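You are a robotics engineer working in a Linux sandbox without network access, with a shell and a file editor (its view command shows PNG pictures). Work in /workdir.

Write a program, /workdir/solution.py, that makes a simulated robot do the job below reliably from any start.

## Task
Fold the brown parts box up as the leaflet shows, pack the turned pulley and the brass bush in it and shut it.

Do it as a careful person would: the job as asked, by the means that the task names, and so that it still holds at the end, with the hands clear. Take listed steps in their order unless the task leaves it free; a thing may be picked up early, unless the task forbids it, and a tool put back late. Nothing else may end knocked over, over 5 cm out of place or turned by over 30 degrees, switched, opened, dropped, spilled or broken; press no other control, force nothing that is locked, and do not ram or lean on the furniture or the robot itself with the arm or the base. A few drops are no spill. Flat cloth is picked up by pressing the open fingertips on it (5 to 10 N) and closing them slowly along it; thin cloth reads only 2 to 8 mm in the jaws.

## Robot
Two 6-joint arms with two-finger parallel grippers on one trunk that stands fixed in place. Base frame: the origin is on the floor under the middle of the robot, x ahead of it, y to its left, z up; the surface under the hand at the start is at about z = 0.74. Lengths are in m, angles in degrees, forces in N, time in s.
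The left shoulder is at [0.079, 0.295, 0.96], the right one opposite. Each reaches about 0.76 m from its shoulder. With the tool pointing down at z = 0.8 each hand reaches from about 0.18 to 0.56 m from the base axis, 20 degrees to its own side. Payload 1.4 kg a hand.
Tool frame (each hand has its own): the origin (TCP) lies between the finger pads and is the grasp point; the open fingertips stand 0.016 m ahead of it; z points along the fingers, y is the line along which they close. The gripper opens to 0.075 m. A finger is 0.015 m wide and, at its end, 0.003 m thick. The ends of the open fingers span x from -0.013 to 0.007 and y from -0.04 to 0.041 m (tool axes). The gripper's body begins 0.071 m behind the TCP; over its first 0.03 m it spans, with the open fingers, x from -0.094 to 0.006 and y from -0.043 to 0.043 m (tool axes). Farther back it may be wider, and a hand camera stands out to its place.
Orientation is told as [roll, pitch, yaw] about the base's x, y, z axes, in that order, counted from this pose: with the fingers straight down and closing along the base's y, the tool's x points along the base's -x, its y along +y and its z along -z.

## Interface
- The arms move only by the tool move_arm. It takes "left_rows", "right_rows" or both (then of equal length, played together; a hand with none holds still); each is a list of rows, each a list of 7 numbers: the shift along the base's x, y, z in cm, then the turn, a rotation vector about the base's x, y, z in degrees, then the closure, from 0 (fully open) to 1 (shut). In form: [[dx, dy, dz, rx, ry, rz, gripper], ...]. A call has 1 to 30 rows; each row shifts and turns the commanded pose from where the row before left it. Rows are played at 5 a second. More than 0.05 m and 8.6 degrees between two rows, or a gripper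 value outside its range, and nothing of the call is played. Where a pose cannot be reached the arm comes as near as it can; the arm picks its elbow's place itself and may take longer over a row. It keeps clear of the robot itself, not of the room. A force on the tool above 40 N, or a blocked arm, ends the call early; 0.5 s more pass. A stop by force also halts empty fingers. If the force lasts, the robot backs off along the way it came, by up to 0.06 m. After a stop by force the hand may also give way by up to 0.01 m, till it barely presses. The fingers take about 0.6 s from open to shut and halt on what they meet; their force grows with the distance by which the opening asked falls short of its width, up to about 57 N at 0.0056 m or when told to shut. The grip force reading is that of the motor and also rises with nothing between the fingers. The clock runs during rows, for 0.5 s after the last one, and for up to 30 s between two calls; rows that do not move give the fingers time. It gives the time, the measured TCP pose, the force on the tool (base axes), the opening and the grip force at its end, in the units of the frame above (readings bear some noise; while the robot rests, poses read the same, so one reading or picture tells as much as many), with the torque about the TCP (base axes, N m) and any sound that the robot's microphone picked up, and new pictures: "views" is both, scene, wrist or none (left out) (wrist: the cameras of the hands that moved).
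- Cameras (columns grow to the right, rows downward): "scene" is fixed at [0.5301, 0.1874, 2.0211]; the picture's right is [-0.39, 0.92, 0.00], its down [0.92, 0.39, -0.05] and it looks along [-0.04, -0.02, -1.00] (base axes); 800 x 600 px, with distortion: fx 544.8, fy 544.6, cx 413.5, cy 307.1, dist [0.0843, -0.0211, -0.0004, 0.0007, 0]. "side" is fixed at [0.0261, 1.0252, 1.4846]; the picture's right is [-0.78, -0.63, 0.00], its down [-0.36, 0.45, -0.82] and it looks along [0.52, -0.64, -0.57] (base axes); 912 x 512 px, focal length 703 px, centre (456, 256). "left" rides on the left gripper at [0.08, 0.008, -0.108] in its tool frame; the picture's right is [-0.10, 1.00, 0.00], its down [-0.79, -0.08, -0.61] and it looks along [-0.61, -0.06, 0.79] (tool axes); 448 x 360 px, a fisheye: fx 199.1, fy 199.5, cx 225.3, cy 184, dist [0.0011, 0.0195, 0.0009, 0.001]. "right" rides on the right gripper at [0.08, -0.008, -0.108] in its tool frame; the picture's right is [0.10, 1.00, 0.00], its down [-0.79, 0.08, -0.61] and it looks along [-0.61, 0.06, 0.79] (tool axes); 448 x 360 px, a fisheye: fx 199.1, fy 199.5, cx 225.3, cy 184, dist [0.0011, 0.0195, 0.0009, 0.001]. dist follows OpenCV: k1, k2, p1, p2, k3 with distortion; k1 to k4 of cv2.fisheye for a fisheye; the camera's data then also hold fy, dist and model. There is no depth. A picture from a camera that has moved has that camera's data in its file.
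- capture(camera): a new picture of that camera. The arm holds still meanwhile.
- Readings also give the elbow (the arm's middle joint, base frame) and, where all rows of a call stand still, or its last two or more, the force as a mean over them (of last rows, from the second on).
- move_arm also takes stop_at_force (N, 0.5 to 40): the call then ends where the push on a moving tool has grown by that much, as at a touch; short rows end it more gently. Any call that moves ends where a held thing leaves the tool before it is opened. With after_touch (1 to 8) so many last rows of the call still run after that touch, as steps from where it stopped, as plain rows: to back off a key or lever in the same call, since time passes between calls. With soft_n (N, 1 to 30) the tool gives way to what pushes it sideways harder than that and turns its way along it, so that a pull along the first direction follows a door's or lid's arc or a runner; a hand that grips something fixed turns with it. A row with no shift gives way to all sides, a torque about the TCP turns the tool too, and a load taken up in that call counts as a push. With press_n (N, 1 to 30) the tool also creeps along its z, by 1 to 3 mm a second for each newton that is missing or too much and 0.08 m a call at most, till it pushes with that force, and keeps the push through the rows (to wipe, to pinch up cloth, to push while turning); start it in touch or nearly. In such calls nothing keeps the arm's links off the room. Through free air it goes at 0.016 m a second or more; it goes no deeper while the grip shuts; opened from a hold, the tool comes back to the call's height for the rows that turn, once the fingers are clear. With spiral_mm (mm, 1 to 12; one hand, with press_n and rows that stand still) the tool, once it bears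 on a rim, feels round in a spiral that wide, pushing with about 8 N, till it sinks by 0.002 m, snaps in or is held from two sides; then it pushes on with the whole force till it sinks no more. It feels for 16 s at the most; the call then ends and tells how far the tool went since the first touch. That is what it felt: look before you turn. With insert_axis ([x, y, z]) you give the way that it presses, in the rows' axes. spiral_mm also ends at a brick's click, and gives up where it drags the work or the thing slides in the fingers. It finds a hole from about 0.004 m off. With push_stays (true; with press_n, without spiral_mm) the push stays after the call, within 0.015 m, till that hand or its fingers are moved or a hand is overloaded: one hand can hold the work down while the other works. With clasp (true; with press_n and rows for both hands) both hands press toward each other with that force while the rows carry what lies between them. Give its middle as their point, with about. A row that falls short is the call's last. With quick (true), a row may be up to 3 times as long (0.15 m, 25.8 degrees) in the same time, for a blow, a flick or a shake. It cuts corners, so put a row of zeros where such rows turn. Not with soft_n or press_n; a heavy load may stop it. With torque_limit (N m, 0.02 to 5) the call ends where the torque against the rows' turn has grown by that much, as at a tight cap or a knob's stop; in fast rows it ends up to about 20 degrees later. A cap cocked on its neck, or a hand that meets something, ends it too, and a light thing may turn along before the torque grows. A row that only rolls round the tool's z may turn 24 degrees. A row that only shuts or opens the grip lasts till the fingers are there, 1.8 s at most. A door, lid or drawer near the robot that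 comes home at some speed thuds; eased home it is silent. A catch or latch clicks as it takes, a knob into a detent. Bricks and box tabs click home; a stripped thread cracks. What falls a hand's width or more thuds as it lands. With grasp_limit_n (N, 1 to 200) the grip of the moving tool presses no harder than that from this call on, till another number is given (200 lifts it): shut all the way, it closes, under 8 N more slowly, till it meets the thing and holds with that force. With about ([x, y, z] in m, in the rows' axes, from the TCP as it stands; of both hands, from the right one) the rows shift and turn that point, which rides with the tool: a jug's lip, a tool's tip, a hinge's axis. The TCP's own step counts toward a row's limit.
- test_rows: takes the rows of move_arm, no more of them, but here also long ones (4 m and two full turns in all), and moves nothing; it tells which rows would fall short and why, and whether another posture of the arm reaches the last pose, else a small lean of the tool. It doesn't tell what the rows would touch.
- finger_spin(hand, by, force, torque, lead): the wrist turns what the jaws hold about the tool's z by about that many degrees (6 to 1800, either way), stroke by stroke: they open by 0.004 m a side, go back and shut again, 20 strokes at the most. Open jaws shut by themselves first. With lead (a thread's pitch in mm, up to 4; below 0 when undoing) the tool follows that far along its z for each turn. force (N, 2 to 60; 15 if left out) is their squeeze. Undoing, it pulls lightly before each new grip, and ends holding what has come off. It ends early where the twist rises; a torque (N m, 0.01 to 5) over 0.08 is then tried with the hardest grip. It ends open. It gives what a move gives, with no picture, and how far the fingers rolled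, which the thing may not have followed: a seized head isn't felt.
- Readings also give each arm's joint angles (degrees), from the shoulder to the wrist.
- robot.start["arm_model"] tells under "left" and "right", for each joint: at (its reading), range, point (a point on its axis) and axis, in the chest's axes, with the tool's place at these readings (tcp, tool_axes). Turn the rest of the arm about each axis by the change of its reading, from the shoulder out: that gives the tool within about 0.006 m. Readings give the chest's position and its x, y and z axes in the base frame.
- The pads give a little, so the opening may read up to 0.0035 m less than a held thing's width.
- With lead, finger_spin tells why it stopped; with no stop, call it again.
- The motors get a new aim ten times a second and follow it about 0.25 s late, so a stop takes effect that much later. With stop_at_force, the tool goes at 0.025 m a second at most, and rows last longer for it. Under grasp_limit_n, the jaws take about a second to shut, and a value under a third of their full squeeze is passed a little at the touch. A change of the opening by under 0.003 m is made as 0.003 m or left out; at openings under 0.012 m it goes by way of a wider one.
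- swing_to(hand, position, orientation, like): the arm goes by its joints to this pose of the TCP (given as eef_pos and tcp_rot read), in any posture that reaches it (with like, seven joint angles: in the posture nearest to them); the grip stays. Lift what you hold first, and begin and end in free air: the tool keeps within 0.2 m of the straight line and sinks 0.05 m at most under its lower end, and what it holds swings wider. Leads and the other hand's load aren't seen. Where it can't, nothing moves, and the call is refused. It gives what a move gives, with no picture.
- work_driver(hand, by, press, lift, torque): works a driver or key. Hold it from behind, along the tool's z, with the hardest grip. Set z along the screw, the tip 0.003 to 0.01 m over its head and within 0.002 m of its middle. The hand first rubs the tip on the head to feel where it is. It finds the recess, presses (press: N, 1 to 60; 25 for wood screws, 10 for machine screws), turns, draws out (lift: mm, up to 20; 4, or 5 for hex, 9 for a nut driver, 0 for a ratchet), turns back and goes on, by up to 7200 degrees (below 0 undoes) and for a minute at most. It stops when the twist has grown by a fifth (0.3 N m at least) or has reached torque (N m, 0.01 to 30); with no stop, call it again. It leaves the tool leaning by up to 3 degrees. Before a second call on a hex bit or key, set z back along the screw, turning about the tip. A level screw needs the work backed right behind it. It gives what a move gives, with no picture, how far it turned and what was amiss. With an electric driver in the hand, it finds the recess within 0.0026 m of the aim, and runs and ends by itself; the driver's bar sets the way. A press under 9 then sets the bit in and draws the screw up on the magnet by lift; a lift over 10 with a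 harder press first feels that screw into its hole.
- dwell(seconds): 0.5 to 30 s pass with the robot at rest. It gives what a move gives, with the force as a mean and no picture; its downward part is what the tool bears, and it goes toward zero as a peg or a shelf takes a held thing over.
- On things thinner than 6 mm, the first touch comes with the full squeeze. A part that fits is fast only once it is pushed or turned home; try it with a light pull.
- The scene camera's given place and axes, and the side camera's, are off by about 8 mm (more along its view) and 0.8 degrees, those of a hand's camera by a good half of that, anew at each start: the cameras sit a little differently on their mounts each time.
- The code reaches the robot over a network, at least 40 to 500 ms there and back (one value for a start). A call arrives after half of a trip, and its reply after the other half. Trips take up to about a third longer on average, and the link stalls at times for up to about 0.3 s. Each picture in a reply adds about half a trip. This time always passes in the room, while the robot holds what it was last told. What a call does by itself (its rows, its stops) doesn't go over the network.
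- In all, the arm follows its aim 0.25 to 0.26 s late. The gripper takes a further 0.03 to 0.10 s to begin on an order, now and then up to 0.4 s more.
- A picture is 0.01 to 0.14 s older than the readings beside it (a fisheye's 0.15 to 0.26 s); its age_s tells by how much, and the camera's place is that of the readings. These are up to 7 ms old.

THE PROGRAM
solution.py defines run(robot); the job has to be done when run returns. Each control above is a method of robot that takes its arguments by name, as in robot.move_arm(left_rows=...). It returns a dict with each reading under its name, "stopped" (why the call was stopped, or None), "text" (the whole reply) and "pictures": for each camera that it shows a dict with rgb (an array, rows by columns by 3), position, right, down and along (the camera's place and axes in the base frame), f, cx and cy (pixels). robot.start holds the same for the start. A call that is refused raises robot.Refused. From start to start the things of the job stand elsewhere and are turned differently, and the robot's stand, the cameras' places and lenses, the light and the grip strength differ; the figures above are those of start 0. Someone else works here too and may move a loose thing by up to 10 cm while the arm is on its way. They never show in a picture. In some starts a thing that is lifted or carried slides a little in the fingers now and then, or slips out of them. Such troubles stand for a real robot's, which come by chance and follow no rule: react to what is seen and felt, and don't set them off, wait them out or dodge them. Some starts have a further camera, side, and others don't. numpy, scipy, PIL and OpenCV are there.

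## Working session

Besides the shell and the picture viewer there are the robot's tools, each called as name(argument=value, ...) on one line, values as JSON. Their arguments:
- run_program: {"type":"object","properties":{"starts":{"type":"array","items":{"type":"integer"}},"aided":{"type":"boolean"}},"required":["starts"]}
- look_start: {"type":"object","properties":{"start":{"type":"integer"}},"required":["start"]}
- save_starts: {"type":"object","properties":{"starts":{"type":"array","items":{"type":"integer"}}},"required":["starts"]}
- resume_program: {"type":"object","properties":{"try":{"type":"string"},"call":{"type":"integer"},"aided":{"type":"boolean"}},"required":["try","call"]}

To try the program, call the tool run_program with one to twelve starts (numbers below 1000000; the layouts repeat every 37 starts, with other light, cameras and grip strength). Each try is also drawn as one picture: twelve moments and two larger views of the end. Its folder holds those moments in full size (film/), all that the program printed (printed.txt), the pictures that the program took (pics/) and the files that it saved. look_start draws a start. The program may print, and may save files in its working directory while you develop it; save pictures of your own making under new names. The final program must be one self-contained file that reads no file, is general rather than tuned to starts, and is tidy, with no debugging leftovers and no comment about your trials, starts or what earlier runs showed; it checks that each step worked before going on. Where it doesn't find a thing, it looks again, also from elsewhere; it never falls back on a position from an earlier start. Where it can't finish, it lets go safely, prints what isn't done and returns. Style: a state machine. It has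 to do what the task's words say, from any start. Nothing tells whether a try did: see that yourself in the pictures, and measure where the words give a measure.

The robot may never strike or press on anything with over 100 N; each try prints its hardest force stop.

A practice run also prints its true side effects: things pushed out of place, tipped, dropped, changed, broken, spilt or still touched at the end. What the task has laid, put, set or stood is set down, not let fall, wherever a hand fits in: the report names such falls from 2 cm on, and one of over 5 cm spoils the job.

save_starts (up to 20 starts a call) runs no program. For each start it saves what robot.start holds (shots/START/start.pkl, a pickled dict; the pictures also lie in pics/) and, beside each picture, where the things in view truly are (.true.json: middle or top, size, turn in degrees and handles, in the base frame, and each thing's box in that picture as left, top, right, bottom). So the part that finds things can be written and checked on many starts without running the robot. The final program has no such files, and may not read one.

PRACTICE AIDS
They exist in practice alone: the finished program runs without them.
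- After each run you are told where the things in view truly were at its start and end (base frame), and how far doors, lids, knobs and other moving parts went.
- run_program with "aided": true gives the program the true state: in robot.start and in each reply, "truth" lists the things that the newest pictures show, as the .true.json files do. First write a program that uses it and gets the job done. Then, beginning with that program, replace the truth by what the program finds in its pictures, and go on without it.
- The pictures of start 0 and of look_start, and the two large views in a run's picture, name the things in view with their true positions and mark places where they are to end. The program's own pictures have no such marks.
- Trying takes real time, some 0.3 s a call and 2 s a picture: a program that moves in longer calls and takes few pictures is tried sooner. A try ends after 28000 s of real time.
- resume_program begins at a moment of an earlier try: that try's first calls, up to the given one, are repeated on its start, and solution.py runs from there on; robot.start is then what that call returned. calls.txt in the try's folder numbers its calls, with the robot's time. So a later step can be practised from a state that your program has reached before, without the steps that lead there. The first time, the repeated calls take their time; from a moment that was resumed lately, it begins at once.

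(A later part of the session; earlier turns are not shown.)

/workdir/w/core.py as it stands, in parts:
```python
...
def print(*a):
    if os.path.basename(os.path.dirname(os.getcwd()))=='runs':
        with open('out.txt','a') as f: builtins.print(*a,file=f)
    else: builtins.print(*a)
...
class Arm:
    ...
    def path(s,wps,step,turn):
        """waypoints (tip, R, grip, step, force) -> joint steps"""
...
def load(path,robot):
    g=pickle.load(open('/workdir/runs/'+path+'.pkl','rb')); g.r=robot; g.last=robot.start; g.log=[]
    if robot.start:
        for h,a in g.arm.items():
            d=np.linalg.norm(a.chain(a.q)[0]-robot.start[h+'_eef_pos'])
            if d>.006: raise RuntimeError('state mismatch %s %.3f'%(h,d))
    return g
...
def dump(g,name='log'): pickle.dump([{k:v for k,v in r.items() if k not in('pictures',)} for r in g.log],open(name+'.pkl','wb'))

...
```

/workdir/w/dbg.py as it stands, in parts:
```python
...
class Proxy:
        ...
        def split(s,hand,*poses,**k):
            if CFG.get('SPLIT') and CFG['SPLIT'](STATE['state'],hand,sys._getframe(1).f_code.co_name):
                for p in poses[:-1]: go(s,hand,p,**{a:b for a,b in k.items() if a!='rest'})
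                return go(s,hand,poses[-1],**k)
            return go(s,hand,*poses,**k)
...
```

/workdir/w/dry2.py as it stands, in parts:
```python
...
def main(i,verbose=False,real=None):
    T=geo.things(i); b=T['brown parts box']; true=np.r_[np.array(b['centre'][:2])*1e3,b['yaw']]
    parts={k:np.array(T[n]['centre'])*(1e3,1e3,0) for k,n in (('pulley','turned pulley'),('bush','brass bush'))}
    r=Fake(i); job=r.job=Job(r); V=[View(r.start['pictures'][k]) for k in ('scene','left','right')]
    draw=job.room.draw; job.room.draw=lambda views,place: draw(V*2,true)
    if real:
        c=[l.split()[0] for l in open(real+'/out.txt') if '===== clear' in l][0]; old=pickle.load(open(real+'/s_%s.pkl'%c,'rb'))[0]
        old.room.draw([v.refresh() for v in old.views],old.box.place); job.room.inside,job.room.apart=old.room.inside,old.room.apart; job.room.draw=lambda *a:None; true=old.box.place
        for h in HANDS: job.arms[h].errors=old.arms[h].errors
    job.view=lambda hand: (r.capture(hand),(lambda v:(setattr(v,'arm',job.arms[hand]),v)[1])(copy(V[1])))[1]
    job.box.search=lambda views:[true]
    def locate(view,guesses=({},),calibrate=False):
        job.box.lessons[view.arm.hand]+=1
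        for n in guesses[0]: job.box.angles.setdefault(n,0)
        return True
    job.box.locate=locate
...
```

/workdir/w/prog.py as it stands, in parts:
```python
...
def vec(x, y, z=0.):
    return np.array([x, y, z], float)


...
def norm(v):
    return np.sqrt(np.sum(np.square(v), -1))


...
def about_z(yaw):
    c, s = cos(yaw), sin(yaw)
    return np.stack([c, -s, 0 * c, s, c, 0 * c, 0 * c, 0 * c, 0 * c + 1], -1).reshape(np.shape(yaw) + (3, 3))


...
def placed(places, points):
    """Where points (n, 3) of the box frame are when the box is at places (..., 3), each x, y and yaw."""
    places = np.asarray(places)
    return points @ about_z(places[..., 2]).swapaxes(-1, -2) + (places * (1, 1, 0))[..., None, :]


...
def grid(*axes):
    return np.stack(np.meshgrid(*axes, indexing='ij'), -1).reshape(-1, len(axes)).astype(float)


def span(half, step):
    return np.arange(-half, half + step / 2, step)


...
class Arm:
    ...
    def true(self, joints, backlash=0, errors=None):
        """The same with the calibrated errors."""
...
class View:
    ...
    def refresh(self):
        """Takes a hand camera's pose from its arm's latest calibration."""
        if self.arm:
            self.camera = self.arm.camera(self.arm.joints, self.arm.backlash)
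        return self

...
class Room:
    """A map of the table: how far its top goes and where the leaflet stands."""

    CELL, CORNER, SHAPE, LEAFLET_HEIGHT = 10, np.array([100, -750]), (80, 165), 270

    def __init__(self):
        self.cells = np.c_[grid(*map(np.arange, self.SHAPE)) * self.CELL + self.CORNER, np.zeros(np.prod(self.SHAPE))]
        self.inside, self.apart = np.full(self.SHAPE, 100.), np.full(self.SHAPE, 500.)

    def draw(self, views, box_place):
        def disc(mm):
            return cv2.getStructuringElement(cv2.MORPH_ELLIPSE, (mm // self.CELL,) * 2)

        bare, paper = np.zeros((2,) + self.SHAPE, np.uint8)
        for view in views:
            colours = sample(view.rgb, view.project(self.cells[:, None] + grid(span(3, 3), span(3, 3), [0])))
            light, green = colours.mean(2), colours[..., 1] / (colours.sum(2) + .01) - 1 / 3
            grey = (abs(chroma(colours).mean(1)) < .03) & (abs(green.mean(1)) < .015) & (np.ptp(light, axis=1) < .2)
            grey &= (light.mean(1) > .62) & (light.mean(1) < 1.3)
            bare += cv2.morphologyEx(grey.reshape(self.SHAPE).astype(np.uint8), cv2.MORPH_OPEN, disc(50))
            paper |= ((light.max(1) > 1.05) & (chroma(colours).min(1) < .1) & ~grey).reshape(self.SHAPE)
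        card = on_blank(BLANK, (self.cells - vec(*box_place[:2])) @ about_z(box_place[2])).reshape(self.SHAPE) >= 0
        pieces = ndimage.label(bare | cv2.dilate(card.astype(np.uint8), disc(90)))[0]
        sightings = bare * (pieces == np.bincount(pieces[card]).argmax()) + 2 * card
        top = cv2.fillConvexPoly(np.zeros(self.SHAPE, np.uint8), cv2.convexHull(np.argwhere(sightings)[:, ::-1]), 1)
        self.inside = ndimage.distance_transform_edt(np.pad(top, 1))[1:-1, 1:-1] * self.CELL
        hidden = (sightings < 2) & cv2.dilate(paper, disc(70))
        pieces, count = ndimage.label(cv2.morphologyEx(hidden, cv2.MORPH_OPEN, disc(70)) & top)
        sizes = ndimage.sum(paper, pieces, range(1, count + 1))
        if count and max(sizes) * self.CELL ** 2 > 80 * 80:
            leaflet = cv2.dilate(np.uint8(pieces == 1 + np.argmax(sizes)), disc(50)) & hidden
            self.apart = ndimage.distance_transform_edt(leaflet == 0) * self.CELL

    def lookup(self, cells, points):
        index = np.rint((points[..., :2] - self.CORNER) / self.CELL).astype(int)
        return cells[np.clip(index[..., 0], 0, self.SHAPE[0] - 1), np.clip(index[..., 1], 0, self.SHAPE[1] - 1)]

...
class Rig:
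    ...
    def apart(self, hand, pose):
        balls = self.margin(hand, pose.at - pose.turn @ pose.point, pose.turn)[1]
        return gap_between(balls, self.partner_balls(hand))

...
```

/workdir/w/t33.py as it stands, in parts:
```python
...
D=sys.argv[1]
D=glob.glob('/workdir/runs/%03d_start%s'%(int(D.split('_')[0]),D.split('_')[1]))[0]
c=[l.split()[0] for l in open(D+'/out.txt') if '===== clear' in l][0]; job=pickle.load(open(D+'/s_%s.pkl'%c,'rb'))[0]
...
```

View /tmp/v.png

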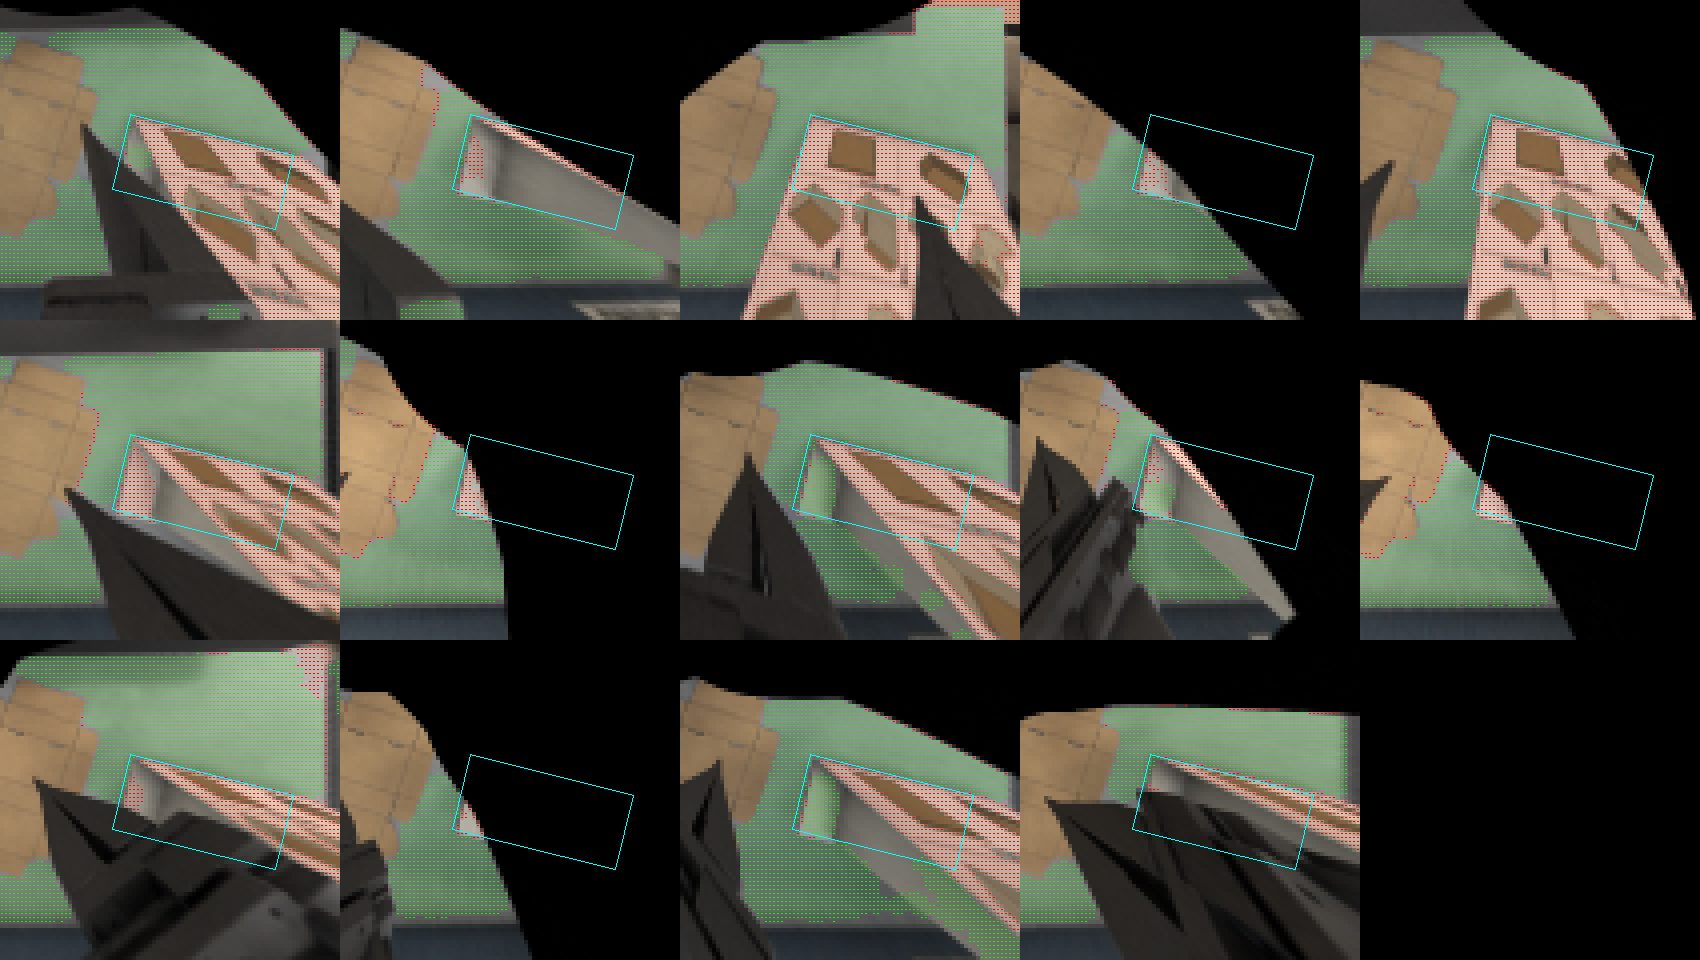

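```bash
cd /workdir && cat > w/t34.py <<'E'
"""cache per-view leaflet evidence for all runs"""
import sys,pickle,glob,json,os; sys.path.insert(0,'/workdir/w')
import prog,dbg,numpy as np
from prog import *
out={}
for D in sorted(glob.glob('/workdir/runs/*_start*')):
    if int(os.path.basename(D)[:3])<108 or not os.path.exists(D+'/out.txt'): continue
    c=[l.split()[0] for l in open(D+'/out.txt') if '===== clear' in l]
    if not c: continue
    job=pickle.load(open(D+'/s_%s.pkl'%c[0],'rb'))[0]
    if len(job.views)<8: continue
    out[os.path.basename(D)]=D+'/s_%s.pkl'%c[0]
json.dump(out,open('/workdir/w/clear_states.json','w')); print(len(out))
E
python3 w/t34.py; cat > w/t35.py <<'E'
"""leaflet map against truth for all runs"""
import sys,pickle,glob,json,os; sys.path.insert(0,'/workdir/w')
import prog,dbg,numpy as np
from prog import *
LF=json.load(open('/workdir/w/leaflets.json')); R=json.load(open('/workdir/w/clear_states.json'))
part=int(sys.argv[1])
for name,p in list(R.items())[part::2]:
    job=pickle.load(open(p,'rb'))[0]; lay=int(name.split('start')[1])%37; line=[]
    for views in job.views[:6],job.views:
        room=Room(); room.draw([v.refresh() for v in views],job.box.place); c=room.cells; m=room.apart.ravel()
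        near=(c[:,0]<680)&(abs(c[:,1])<520)
        if str(lay) in LF:
            L=np.array(LF[str(lay)]); P=abs((c-vec(*L[:2]))@about_z(L[2]))[:,:2]-(210,96.5); g=norm(np.maximum(P,0))
            miss=(m-g)[near&(g<60)].max(initial=-99); extra=(g-m)[near&(m<30)&(c[:,1]<L[1]-150)].max(initial=-99)
        else: miss,extra=-99,(500-m[near].min())
        line+=['miss %4.0f extra %4.0f'%(miss,extra)]
    print(name,lay,*line,flush=True)
E
(python3 w/t35.py 0 > /tmp/l0 & python3 w/t35.py 1 > /tmp/l1; wait); cat /tmp/l0 /tmp/l1 | awk '$4>28 || $8>28 || $6>60 || $10>60' | sort -k2 -n; python3 - <<'E'
import json,glob
S=set()
for p in glob.glob('/workdir/shots/*/pics/*.true.json'):
    T=json.load(open(p)); T=T if isinstance(T,list) else T.get('things',T)
    S|={tuple(t['size']) for t in T if 'leaflet' in t['name']}
print(S)
E
```

```text
75
112_start3700 0 miss  -99 extra  500 miss  -99 extra  500
123_start3811 0 miss  -99 extra  500 miss  -99 extra  500
128_start3848 0 miss  -99 extra  500 miss  -99 extra  500
115_start3742 5 miss   23 extra   24 miss   29 extra   24
112_start3706 6 miss  -99 extra  500 miss  -99 extra  500
123_start3817 6 miss  -99 extra  500 miss  -99 extra  500
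112_start3709 9 miss  -99 extra  500 miss  -99 extra  500
123_start3820 9 miss  -99 extra  500 miss  -99 extra  500
128_start3857 9 miss  -99 extra  500 miss  -99 extra  500
115_start3747 10 miss  -99 extra  500 miss  -99 extra  500
128_start3859 11 miss   71 extra  -99 miss    9 extra  -99
112_start3712 12 miss   37 extra   15 miss   37 extra   15
115_start3749 12 miss   34 extra   15 miss   38 extra   15
115_start3750 13 miss  -99 extra  500 miss  -99 extra  500
119_start3787 13 miss  -99 extra  500 miss  -99 extra  500
128_start3861 13 miss  -99 extra  500 miss  -99 extra  500
119_start3791 17 miss   30 extra    0 miss   36 extra    0
119_start3793 19 miss  -99 extra  500 miss  -99 extra  500
119_start3798 24 miss   29 extra   16 miss   29 extra   16
108_start26 26 miss  -99 extra  500 miss  -99 extra  500
112_start3726 26 miss  -99 extra  500 miss  -99 extra  500
128_start3877 29 miss   22 extra   11 miss  105 extra   -5
119_start3805 31 miss   28 extra    1 miss   31 extra    1
128_start3883 35 miss   13 extra    4 miss   45 extra    0
{(0.42, 0.193, 0.265)}
```

```bash
cd /workdir && python3 - <<'E'
import sys; sys.path.insert(0,'/workdir/w'); from ed import *
sub('d',"paper |= ((light.max(1) > 1.05)","paper += ((light.max(1) > 1.05)")
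sub('d',"hidden = (sightings < 2) & cv2.dilate(paper, disc(70))","hidden = (sightings < np.maximum(2, paper)) & (cv2.dilate(paper, disc(70)) > 0) & ~card")
sub('d',"ndimage.label(cv2.morphologyEx(hidden, cv2.MORPH_OPEN, disc(70)) & top)","ndimage.label(cv2.morphologyEx(np.uint8(hidden), cv2.MORPH_OPEN, disc(70)) & top)")
sub('d',"sizes = ndimage.sum(paper, pieces","sizes = ndimage.sum(paper > 0, pieces")
E
./build; cp /tmp/l0 /tmp/o0; cp /tmp/l1 /tmp/o1; (python3 w/t35.py 0 > /tmp/l0 & python3 w/t35.py 1 > /tmp/l1; wait); cat /tmp/l0 /tmp/l1 | awk '($4>28 || $8>28 || $6>30 || $10>30) && $10<500' | sort -k2 -n; echo; cat /tmp/o0 /tmp/o1 | awk '{a+=$10>0&&$10<500?$10:0; b+=$8>0?$8:0} END{print a,b}';  cat /tmp/l0 /tmp/l1 | awk '{a+=$10>0&&$10<500?$10:0; b+=$8>0?$8:0} END{print a,b}'
cat > w/t32.py <<'E'
import sys,pickle,glob,json; sys.path.insert(0,'/workdir/w')
import prog,dbg,numpy as np
from prog import *
LF=json.load(open('/workdir/w/leaflets.json'))
ims=[]
for D in sys.argv[1:]:
    D=glob.glob('/workdir/runs/%03d_start%s'%(int(D.split('_')[0]),D.split('_')[1]))[0]
    c=[l.split()[0] for l in open(D+'/out.txt') if '===== clear' in l][0]; job=pickle.load(open(D+'/s_%s.pkl'%c,'rb'))[0]
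    lay=int(D.split('start')[1])%37; L=np.array(LF.get(str(lay),(0,0,0))); S=3; old=job.room.apart==0
    job.room=Room(); job.room.draw([v.refresh() for v in job.views],job.box.place)
    im=np.zeros(Room.SHAPE+(3,),np.uint8); im[...,1]=(job.room.inside>0)*70; im[...,2]=(job.room.apart==0)*255; im[...,0]=old*200
    im=cv2.resize(im,None,fx=S,fy=S,interpolation=cv2.INTER_NEAREST)
    px=lambda P: np.rint(((P[:,:2]-Room.CORNER)/10+.5)*S)[:,::-1].astype(np.int32)
    if L.any(): cv2.polylines(im,[px(placed(L,np.array([(210,96,0),(-210,96,0),(-210,-96,0),(210,-96,0.)])))],True,(255,255,0))
    cv2.putText(im,D[-14:],(5,15),0,.5,(255,255,255)); ims.append(im)
ims+=[ims[0]*0]*(-len(ims)%4)
cv2.imwrite('/tmp/v.png',np.vstack([np.hstack(ims[k:k+4]) for k in range(0,len(ims),4)]))
E
python3 w/t32.py 128_3877 128_3880 128_3883 115_3749 128_3848 123_3817 128_3857 115_3747 128_3861 119_3793 112_3726 119_3791
```

```text
128_start3859 11 miss   71 extra  -99 miss    9 extra  -99
112_start3712 12 miss   37 extra   15 miss   34 extra   15
115_start3749 12 miss   34 extra   15 miss   33 extra   15
119_start3791 17 miss   26 extra    0 miss   30 extra    0
119_start3794 20 miss   10 extra   36 miss   10 extra   36
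108_start21 21 miss   16 extra   38 miss   16 extra   28
112_start3721 21 miss    6 extra   38 miss    6 extra   28
119_start3796 22 miss   10 extra   33 miss   11 extra   23
119_start3798 24 miss   29 extra   16 miss   25 extra   16
108_start25 25 miss    4 extra   33 miss    4 extra   33
128_start3877 29 miss   22 extra   11 miss   96 extra    5
119_start3805 31 miss   28 extra    5 miss   31 extra    7
108_start33 33 miss   10 extra   47 miss   11 extra   45
123_start3844 33 miss   14 extra   47 miss   11 extra   45

540 1122
601 1015
```

View /tmp/v.png

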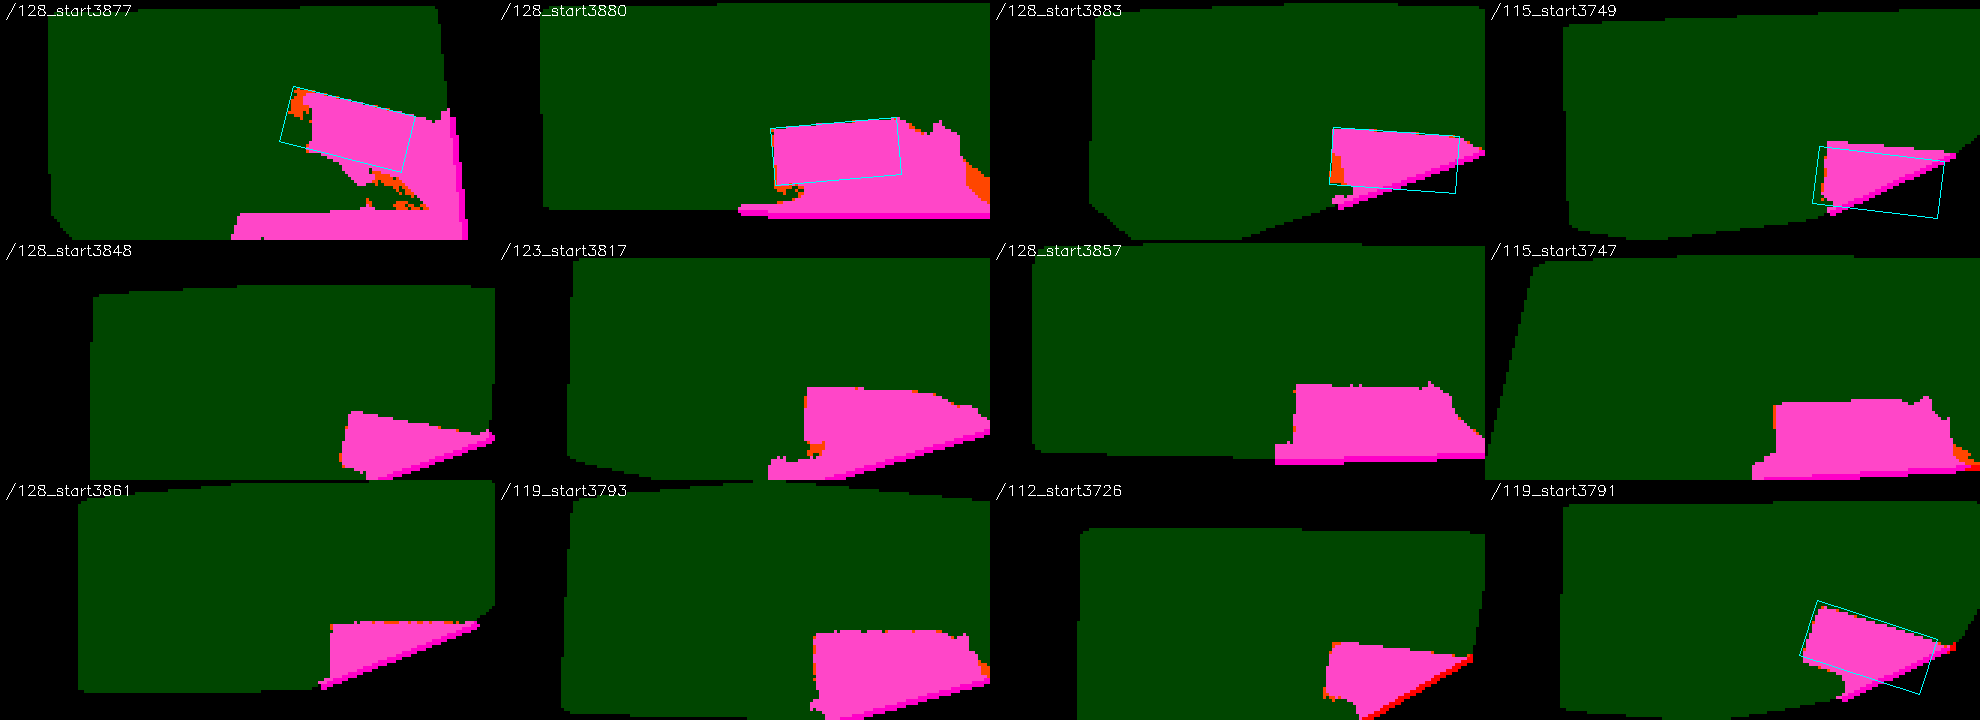

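```bash
cd /workdir && python3 - <<'E'
import sys; sys.path.insert(0,'/workdir/w'); from ed import *
sub('d',"""            self.apart = ndimage.distance_transform_edt(leaflet == 0) * self.CELL
""","""            self.apart = ndimage.distance_transform_edt((leaflet == 0) & ~self.under_stand(leaflet)) * self.CELL

    def under_stand(self, leaflet):
        \"\"\"The cells under the leaflet's stand, whose pale foot may pass for bare table. Its place follows from
        the front edge and the near end of what it hides.\"\"\"
        def fit(yaw):
            places = self.cells[leaflet.ravel() > 0] + yaw * Z
            inside, outside = (self.lookup(leaflet, placed(places, rim + way * outward)).mean(1) for way in (-9, 9))
            scores = inside - 2 * outside
            return scores.max(), tuple(places[np.argmax(scores)])

        length, depth = self.STAND
        front, end = grid(span(length - 10, 20), [-depth], [0]), grid([length], span(depth - 6, 15), [0])
        rim, outward = np.vstack([front, end]), np.array([-Y] * len(front) + [X] * len(end))
        x, y, yaw = max(map(fit, range(-120, -30, 2)))[1]
        return (abs((self.cells - vec(x, y)) @ about_z(yaw))[:, :2] < self.STAND).all(1).reshape(self.SHAPE)
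""")
sub('d',"""    CELL, CORNER, SHAPE, LEAFLET_HEIGHT = 10, np.array([100, -750]), (80, 165), 270
""","""    CELL, CORNER, SHAPE = 10, np.array([100, -750]), (80, 165)
    STAND, LEAFLET_HEIGHT = (210, 96), 270
""")
E
./build; time (python3 w/t35.py 0 > /tmp/l0 & python3 w/t35.py 1 > /tmp/l1; wait); cat /tmp/l0 /tmp/l1 | awk '($4>24 || $8>24 || $6>30 || $10>30) && $10<500' | sort -k2 -n; echo;  cat /tmp/l0 /tmp/l1 | awk '{a+=$10>0&&$10<500?$10:0; b+=$8>0?$8:0} END{print a,b}'; python3 w/t32.py 128_3877 128_3880 128_3883 115_3749 128_3848 123_3817 128_3857 115_3747 128_3861 119_3793 112_3726 119_3791 128_3859 $(ls -d runs/1[0-2]*_start* | awk -F start '{ if ($2%37==14 || $2%37==34) print }' | tail -3 | sed -E 's/runs.//; s/start//')
```

```text
128_start3859 11 miss   71 extra  -99 miss    9 extra  -99
112_start3712 12 miss   29 extra   15 miss   29 extra   15
115_start3749 12 miss   34 extra   25 miss   29 extra   15
119_start3788 14 miss  -13 extra  151 miss   18 extra  153
119_start3791 17 miss   26 extra    0 miss   17 extra    0
119_start3794 20 miss    4 extra   36 miss   10 extra   39
108_start21 21 miss   16 extra   38 miss   16 extra   28
112_start3721 21 miss    6 extra   38 miss    6 extra   28
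119_start3796 22 miss    9 extra   33 miss    9 extra   23
119_start3798 24 miss   29 extra   16 miss   25 extra   16
108_start25 25 miss    0 extra   33 miss    0 extra   33
119_start3805 31 miss   24 extra    5 miss   31 extra   10
108_start33 33 miss   10 extra   48 miss   10 extra   45
123_start3844 33 miss   10 extra   47 miss   10 extra   45
123_start3845 34 miss   13 extra   43 miss   14 extra    1

789 842
real	0m38.345s
user	1m10.913s
sys	0m2.605s
Traceback (most recent call last):
  File "/workdir/w/t32.py", line 8, in <module>
    c=[l.split()[0] for l in open(D+'/out.txt') if '===== clear' in l][0]; job=pickle.load(open(D+'/s_%s.pkl'%c,'rb'))[0]
      ~~~~~~~~~~~~~~~~~~~~~~~~~~~~~~~~~~~~~~~~~~~~~~~~~~~~~~~~~~~~~~~~^^^
IndexError: list index out of range
```

View /tmp/v.png

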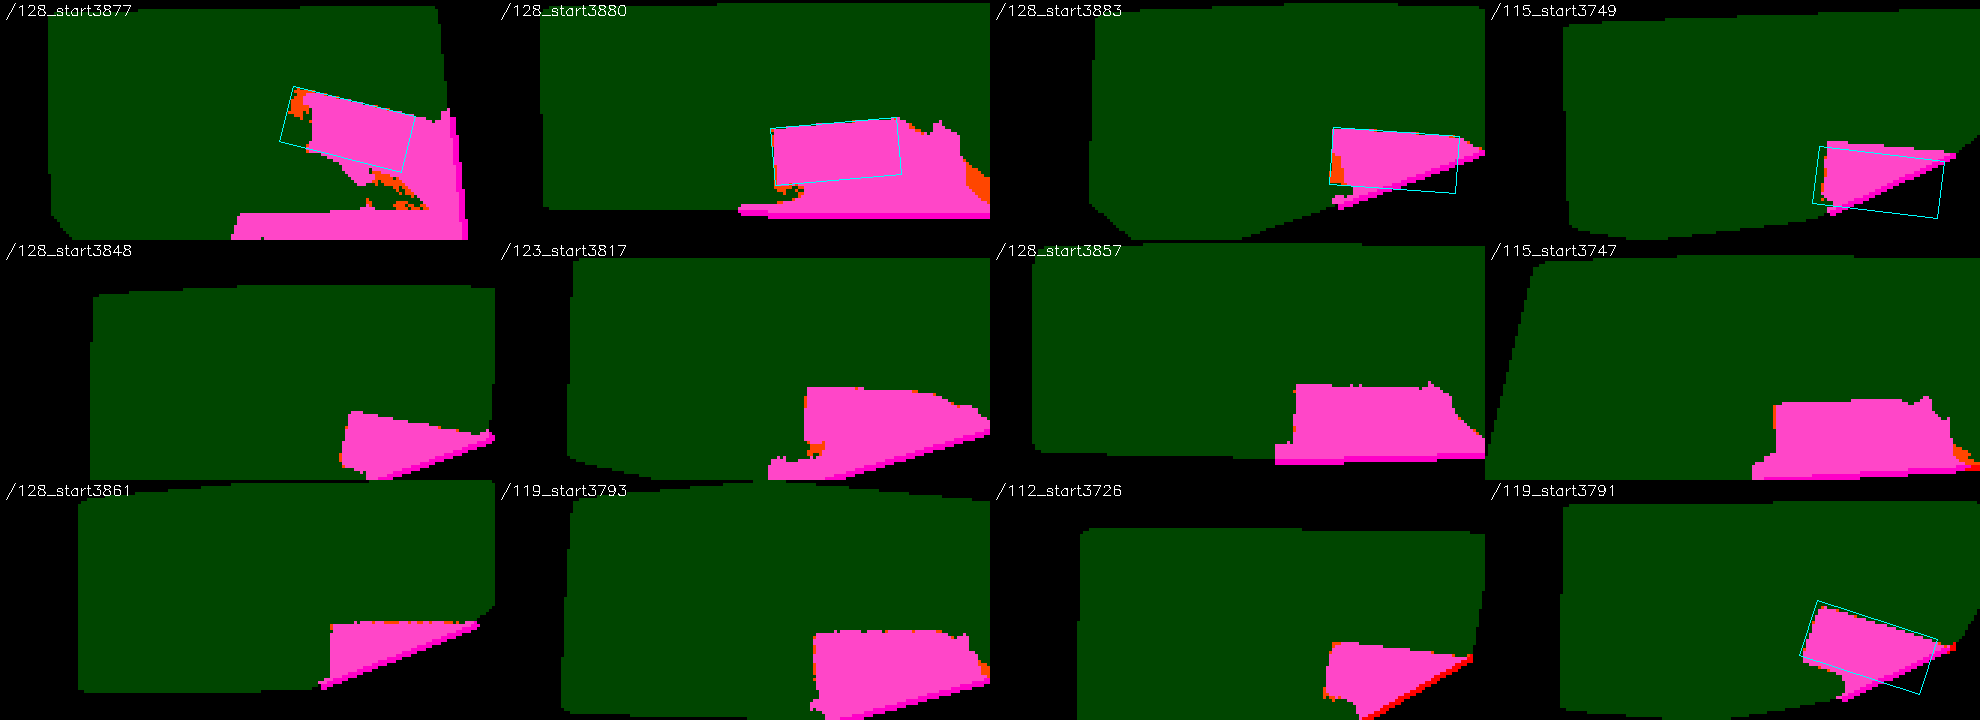

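```bash
cd /workdir && python3 w/t32.py 128_3877 128_3880 128_3883 115_3749 128_3848 123_3817 128_3857 115_3747 128_3861 119_3793 112_3726 119_3791 128_3859 119_3788 123_3845 123_3844
```

```text
(no output)
```

View /tmp/v.png

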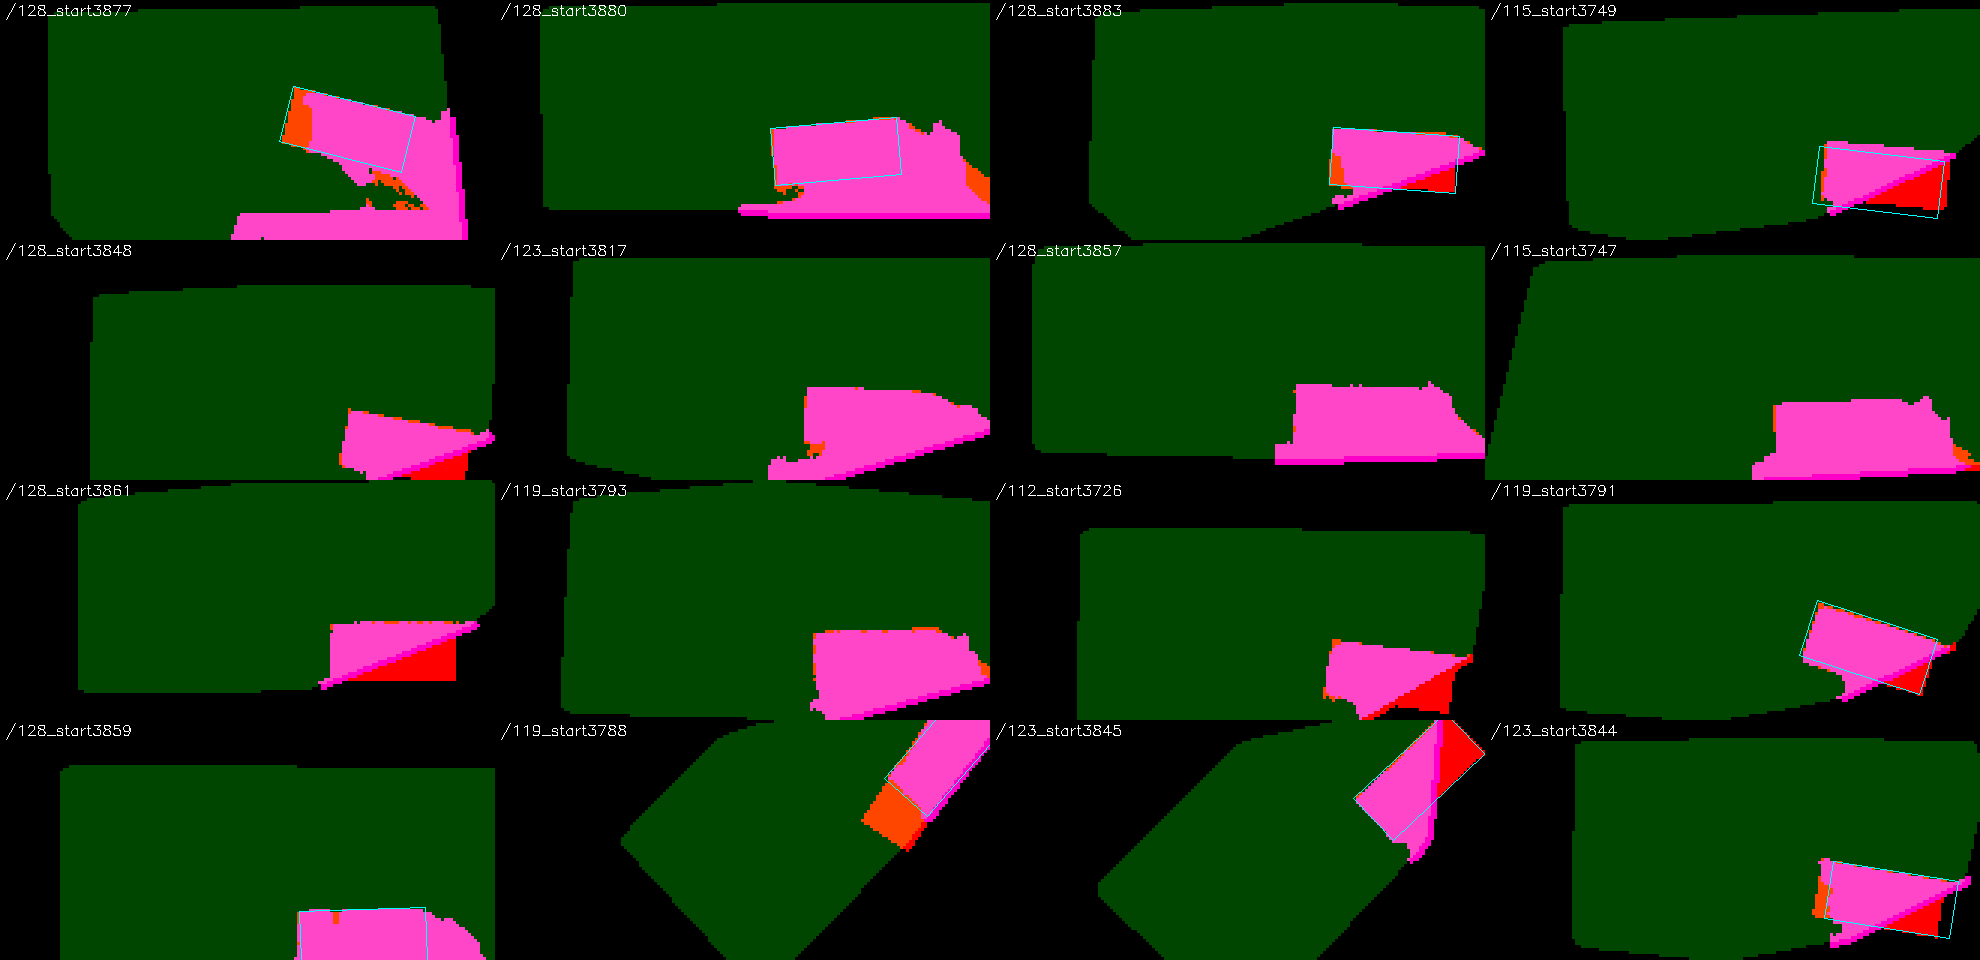

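```bash
cd /workdir && python3 - <<'E'
import sys; sys.path.insert(0,'/workdir/w'); from ed import *
sub('d',"""        length, depth = self.STAND
""","""        leaflet, (length, depth) = np.pad(leaflet[1:-1, 1:-1], 1), self.STAND
""")
sub('d',"span(depth - 6, 15)","span(depth - 6, 12)")
E
./build; (python3 w/t35.py 0 > /tmp/l0 & python3 w/t35.py 1 > /tmp/l1; wait); cat /tmp/l0 /tmp/l1 | awk '($4>24 || $8>24 || $6>30 || $10>30 || $2==29 || $2==32) && $10<500' | sort -k2 -n; echo;  cat /tmp/l0 /tmp/l1 | awk '{a+=$10>0&&$10<500?$10:0; b+=$8>0?$8:0} END{print a,b}'; sed -i 's/old.room.draw(\[v.refresh/old.room.draw([v.refresh/' w/dry2.py; python3 w/dry2.py 128_3877 v 2>&1 | tail -42 | cut -c1-330
```

```text
128_start3859 11 miss   71 extra  -99 miss    9 extra  -99
112_start3712 12 miss   29 extra   15 miss   29 extra   15
115_start3749 12 miss   34 extra   25 miss   29 extra   15
119_start3788 14 miss  -13 extra  151 miss   18 extra  -99
119_start3791 17 miss   26 extra    0 miss   17 extra    0
119_start3794 20 miss    1 extra   40 miss   10 extra   39
108_start21 21 miss   16 extra   38 miss   16 extra   28
112_start3721 21 miss    6 extra   38 miss    6 extra   28
119_start3796 22 miss   10 extra   33 miss   10 extra   23
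119_start3798 24 miss   29 extra   16 miss   25 extra   16
108_start25 25 miss    0 extra   33 miss    0 extra   33
112_start3729 29 miss   17 extra    9 miss   17 extra   11
115_start3766 29 miss   17 extra    9 miss   17 extra   11
128_start3877 29 miss   17 extra   11 miss   17 extra    5
119_start3805 31 miss   24 extra    5 miss   31 extra   10
112_start3732 32 miss   12 extra   20 miss   12 extra    6
115_start3769 32 miss   12 extra    6 miss   13 extra    6
128_start3880 32 miss   20 extra    0 miss   13 extra    0
108_start33 33 miss   10 extra   47 miss   10 extra   45
123_start3844 33 miss   10 extra   47 miss   10 extra   45

654 841
survey 0 0 (999, '')
calibrate 17 11 (164, ['survey:1863'])
clear 59 29 (165, ['fly:1435', 'study_blank:1880', 'calibrate:1887'])
place 108 59 (236, ['park:996', 'park:1440', 'find:1670'])
push_blank [ 375. -101.  -85.]
push_blank [367. -38. -80.]
sides 217 102 (162, ['fly:1435', 'study_blank:1880', 'place:1910'])
ears 348 146 (21, ['fold_over:1614', 'sides:1919'])
carry_box [385. -20. -90.]
front_wall 663 263 (13, ['turn_ear:1644', 'ears:1929'])
carry_box [360. -80.   0.]
roll 767 299 (14, ['poke:1583', 'front_wall:1952'])
wings 840 340 (57, ['fly:1435', 'approach:1491', 'hold:1499'])
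carry_box [ 265.  -60. -100.]
flap 996 394 (59, ['fold_over:1616', 'wings:2037'])
carry_box [335. -85.  10.]
back_wall 1091 427 (22, ['poke:1583', 'fold_over:1605', 'flap:2043'])
pack 1161 451 (124, ['raise_back_wall:2087', 'back_wall:2095'])
check_lid 1247 499 (206, ['fly:1435', 'look:1462', 'pack:2112'])
shut 1255 502 (169, ['fly:1435', 'look:1462', 'look_at_lid:2051'])
check_lid 1327 532 (17, ['shut:2159'])
The box is folded, packed and shut.
29 LEAFLET 8 [360. -80.   0.] carries 4
29 LOW l body raise_back_wall:2086 back_wall:2095 -5; r body come_down:1508 set_down:1776 -8; r body set_down:1777 pack:2119 -10; r body set_down:1780 pack:2119 -9;
29 [ 394.  -34. -108.] 2 4 t1340  set p [ 460. -360.] set b [ 320. -380.] set p [299. -88.] set b [364. -77.]
{'sides': (array([365., -40., -80.]), array([0.])), 'right front ear': (array([385., -20., -90.]), array([0.])), 'right back ear': (array([385.,   0., -90.]), array([0.])), 'left front ear': (array([385.,   0., -90.]), array([0.])), 'left back ear': (array([365., -20., -90.]), array([0.])), 'front': (array([360., -80.,   0.]), a
```

```bash
cd /workdir && grep -E "carry_box|SETBACK|=====|STOPPED|TEXT.*reach" runs/115_start3766/out.txt | cut -c1-110 | tr '\n' ';' | sed -E 's/ +/ /g' | cut -c1-1500; echo; echo; sed -n '/===== ears/,/===== front_wall/p' runs/128_start3880/out.txt | sed -E 's/ +/ /g' | cut -c1-170 | tail -42
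```

```text
 0 0.0 ===== survey; 11 18.1 ===== calibrate; 29 73.3 ===== clear; 66 135.9 ===== place; 110 241.8 ===== sides; 163 375.9 ===== ears; 163 375.9 carry_box [385.0 -20.0 -90.0]; 284 691.3 ===== front_wall; 284 691.3 carry_box [360.0 -80.0 0.0]; 321 796.7 ===== roll; 337 822.9 STOPPED stopped in row 1 (right hand): the held thing left the tool; the commanded pose is now th; 344 834.4 STOPPED stopped in row 4 (right hand): the held thing left the tool; the commanded pose is now t; 368 874.7 ===== wings; 368 874.7 carry_box [245.0 -40.0 -100.0]; 434 1039.9 ===== flap; 434 1039.9 carry_box [355.0 -165.0 10.0]; 463 1105.2 STOPPED stopped in row 6 (left hand): the force on the tool passed its limit at 40 N (the readin; 463 1105.2 SETBACK stopped in row 6 (left hand): the force on the tool passed its limit at 40 N (the readings; 472 1121.9 ===== flap; 499 1187.0 ===== back_wall; 524 1259.0 ===== pack; 574 1344.4 ===== check_lid; 577 1352.0 ===== shut; 628 1434.3 ===== check_lid;


 164 353.1 ===== ears
 164 353.1 turn_ear 1 -1
 167 358.2 locate v50 l OK m192 c0.02 s0.03 [391.0 -19.7 -90.0] mv [-0.6 0.2 0.1] err [1.0 2.3 -0.2] | rfe-13 | T rfe-15
 171 365.6 locate v51 r OK m97 c0.01 s0.00 [391.0 -20.4 -90.2] mv [0.0 -0.7 -0.2] err [1.0 1.6 -0.3]
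 183 397.5 locate v52 r OK m114 c0.01 s0.00 [392.1 -19.1 -90.1] mv [1.1 1.3 0.1] err [3.1 2.9 -0.1]
 196 430.3 locate v53 l OK m184 c0.01 s0.02 [391.1 -19.6 -90.0] mv [-1.0 -0.5 0.1] err [2.1 1.4 0.2] | rfe80 | T rfe83
 197 430.3 TRUE turn_ear rfe83 bw-1
 197 430.3 turn_ear 1 1
 200 436.2 locate v54 l OK m193 c0.02 s0.00 [389.9 -21.2 -90.1] mv [-1.2 -1.7 -0.1] err [0.9 -0.2 0.1] | rbe-15 | T rbe-15
 204 444.9 locate v55 r OK m101 c0.01 s0.01 [389.3 -19.9 -90.3] mv [-0.7 1.4 -0.2] err [0.3 1.1 -0.1]
 217 479.4 locate v56 l OK m176 c0.02 s0.00 [390.7 -20.3 -89.6] mv [1.5 -0.5 0.6] err [-0.3 -0.3 -0.1] | rbe84 | T rbe87
 218 479.4 TRUE turn_ear [391.0 -20.0 -89.6] rs88 rbe87
 218 479.4 turn_ear -1 -1
 221 488.2 locate v57 r OK m229 c0.01 s0.00 [391.1 -18.7 -89.6] mv [0.4 1.6 0.1] err [0.1 1.3 -0.0] | lfe-14 | T lfe-13
 225 496.0 locate v58 l OK m105 c0.01 s0.00 [392.6 -18.0 -89.3] mv [1.5 0.7 0.2] err [1.6 2.0 0.2]
 237 528.5 locate v59 l OK m103 c0.01 s0.00 [391.6 -18.4 -89.4] mv [-1.0 -0.4 -0.0] err [0.6 1.6 0.1]
 250 563.1 locate v60 r OK m220 c0.01 s0.00 [391.1 -18.5 -89.4] mv [-0.5 -0.1 -0.1] err [0.1 1.5 -0.1] | lfe80 | T lfe83
 251 563.1 TRUE turn_ear lfe83 bw-0
 251 563.1 carry_box [365.0 0.0 -90.0]
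 254 569.4 locate v61 r OK m159 c0.01 s0.00 [389.4 -19.0 -89.5] mv [-1.7 -0.5 -0.1] err [-1.6 1.0 -0.2]
 261 579.6 locate v62 r OK m175 c0.00 s0.00 [368.2 -4.9 -90.4] mv [3.2 -4.9 -0.4] err [0.2 2.1 -0.0]
 261 579.6 turn_ear -1 1
 264 584.0 locate v63 r OK m208 c0.01 s0.00 [367.8 -2.6 -89.9] mv [-0.4 2.4 0.5] err [-0.2 4.4 0.4] | lbe-12 | T lbe-13
 266 589.0 SETBACK the left hand cannot turn the left back ear @ enter:1813 ears:1913 turn_ear:1623
 267 589.0 TRUE setback [368.0 -7.0 -90.3] 
 267 589.0 back_off
 274 600.1 ===== ears
 274 600.1 turn_ear -1 1
 277 605.7 locate v64 r OK m206 c0.01 s0.00 [368.1 -3.0 -90.0] mv [0.3 -0.4 -0.1] err [0.1 4.0 0.4] | lbe-12 | T lbe-13
 279 610.6 SETBACK the left hand cannot turn the left back ear @ enter:1813 ears:1913 turn_ear:1623
 280 610.6 TRUE setback [370.0 -5.0 -90.4] 
 280 610.6 back_off
 287 621.7 ===== ears
 287 621.7 carry_box [385.0 -40.0 -80.0]
 290 625.4 locate v65 r OK m175 c0.01 s0.00 [370.0 -4.5 -90.8] mv [1.8 -1.5 -0.8] err [-0.0 0.5 -0.3]
 297 636.1 locate v66 r OK m157 c0.00 s0.00 [385.8 -35.8 -80.5] mv [0.8 4.2 -0.5] err [-0.2 1.2 -0.0]
 297 636.1 turn_ear -1 1
 300 640.9 locate v67 r OK m206 c0.01 s0.00 [387.1 -34.0 -80.2] mv [1.3 1.8 0.3] err [1.1 3.0 0.2] | lbe-12 | T lbe-13
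 304 649.3 locate v68 l OK m97 c0.00 s0.00 [387.2 -34.7 -80.5] mv [0.1 -0.7 -0.3] err [1.2 2.3 -0.0]
 317 682.1 locate v69 r OK m205 c0.01 s0.00 [387.2 -33.3 -80.2] mv [0.1 1.4 0.3] err [1.2 3.7 0.2] | lbe85 | T lbe88
 318 682.1 TRUE turn_ear [386.0 -37.0 -80.4] ls88 lbe88 wt1
 320 688.9 ===== front_wall
```

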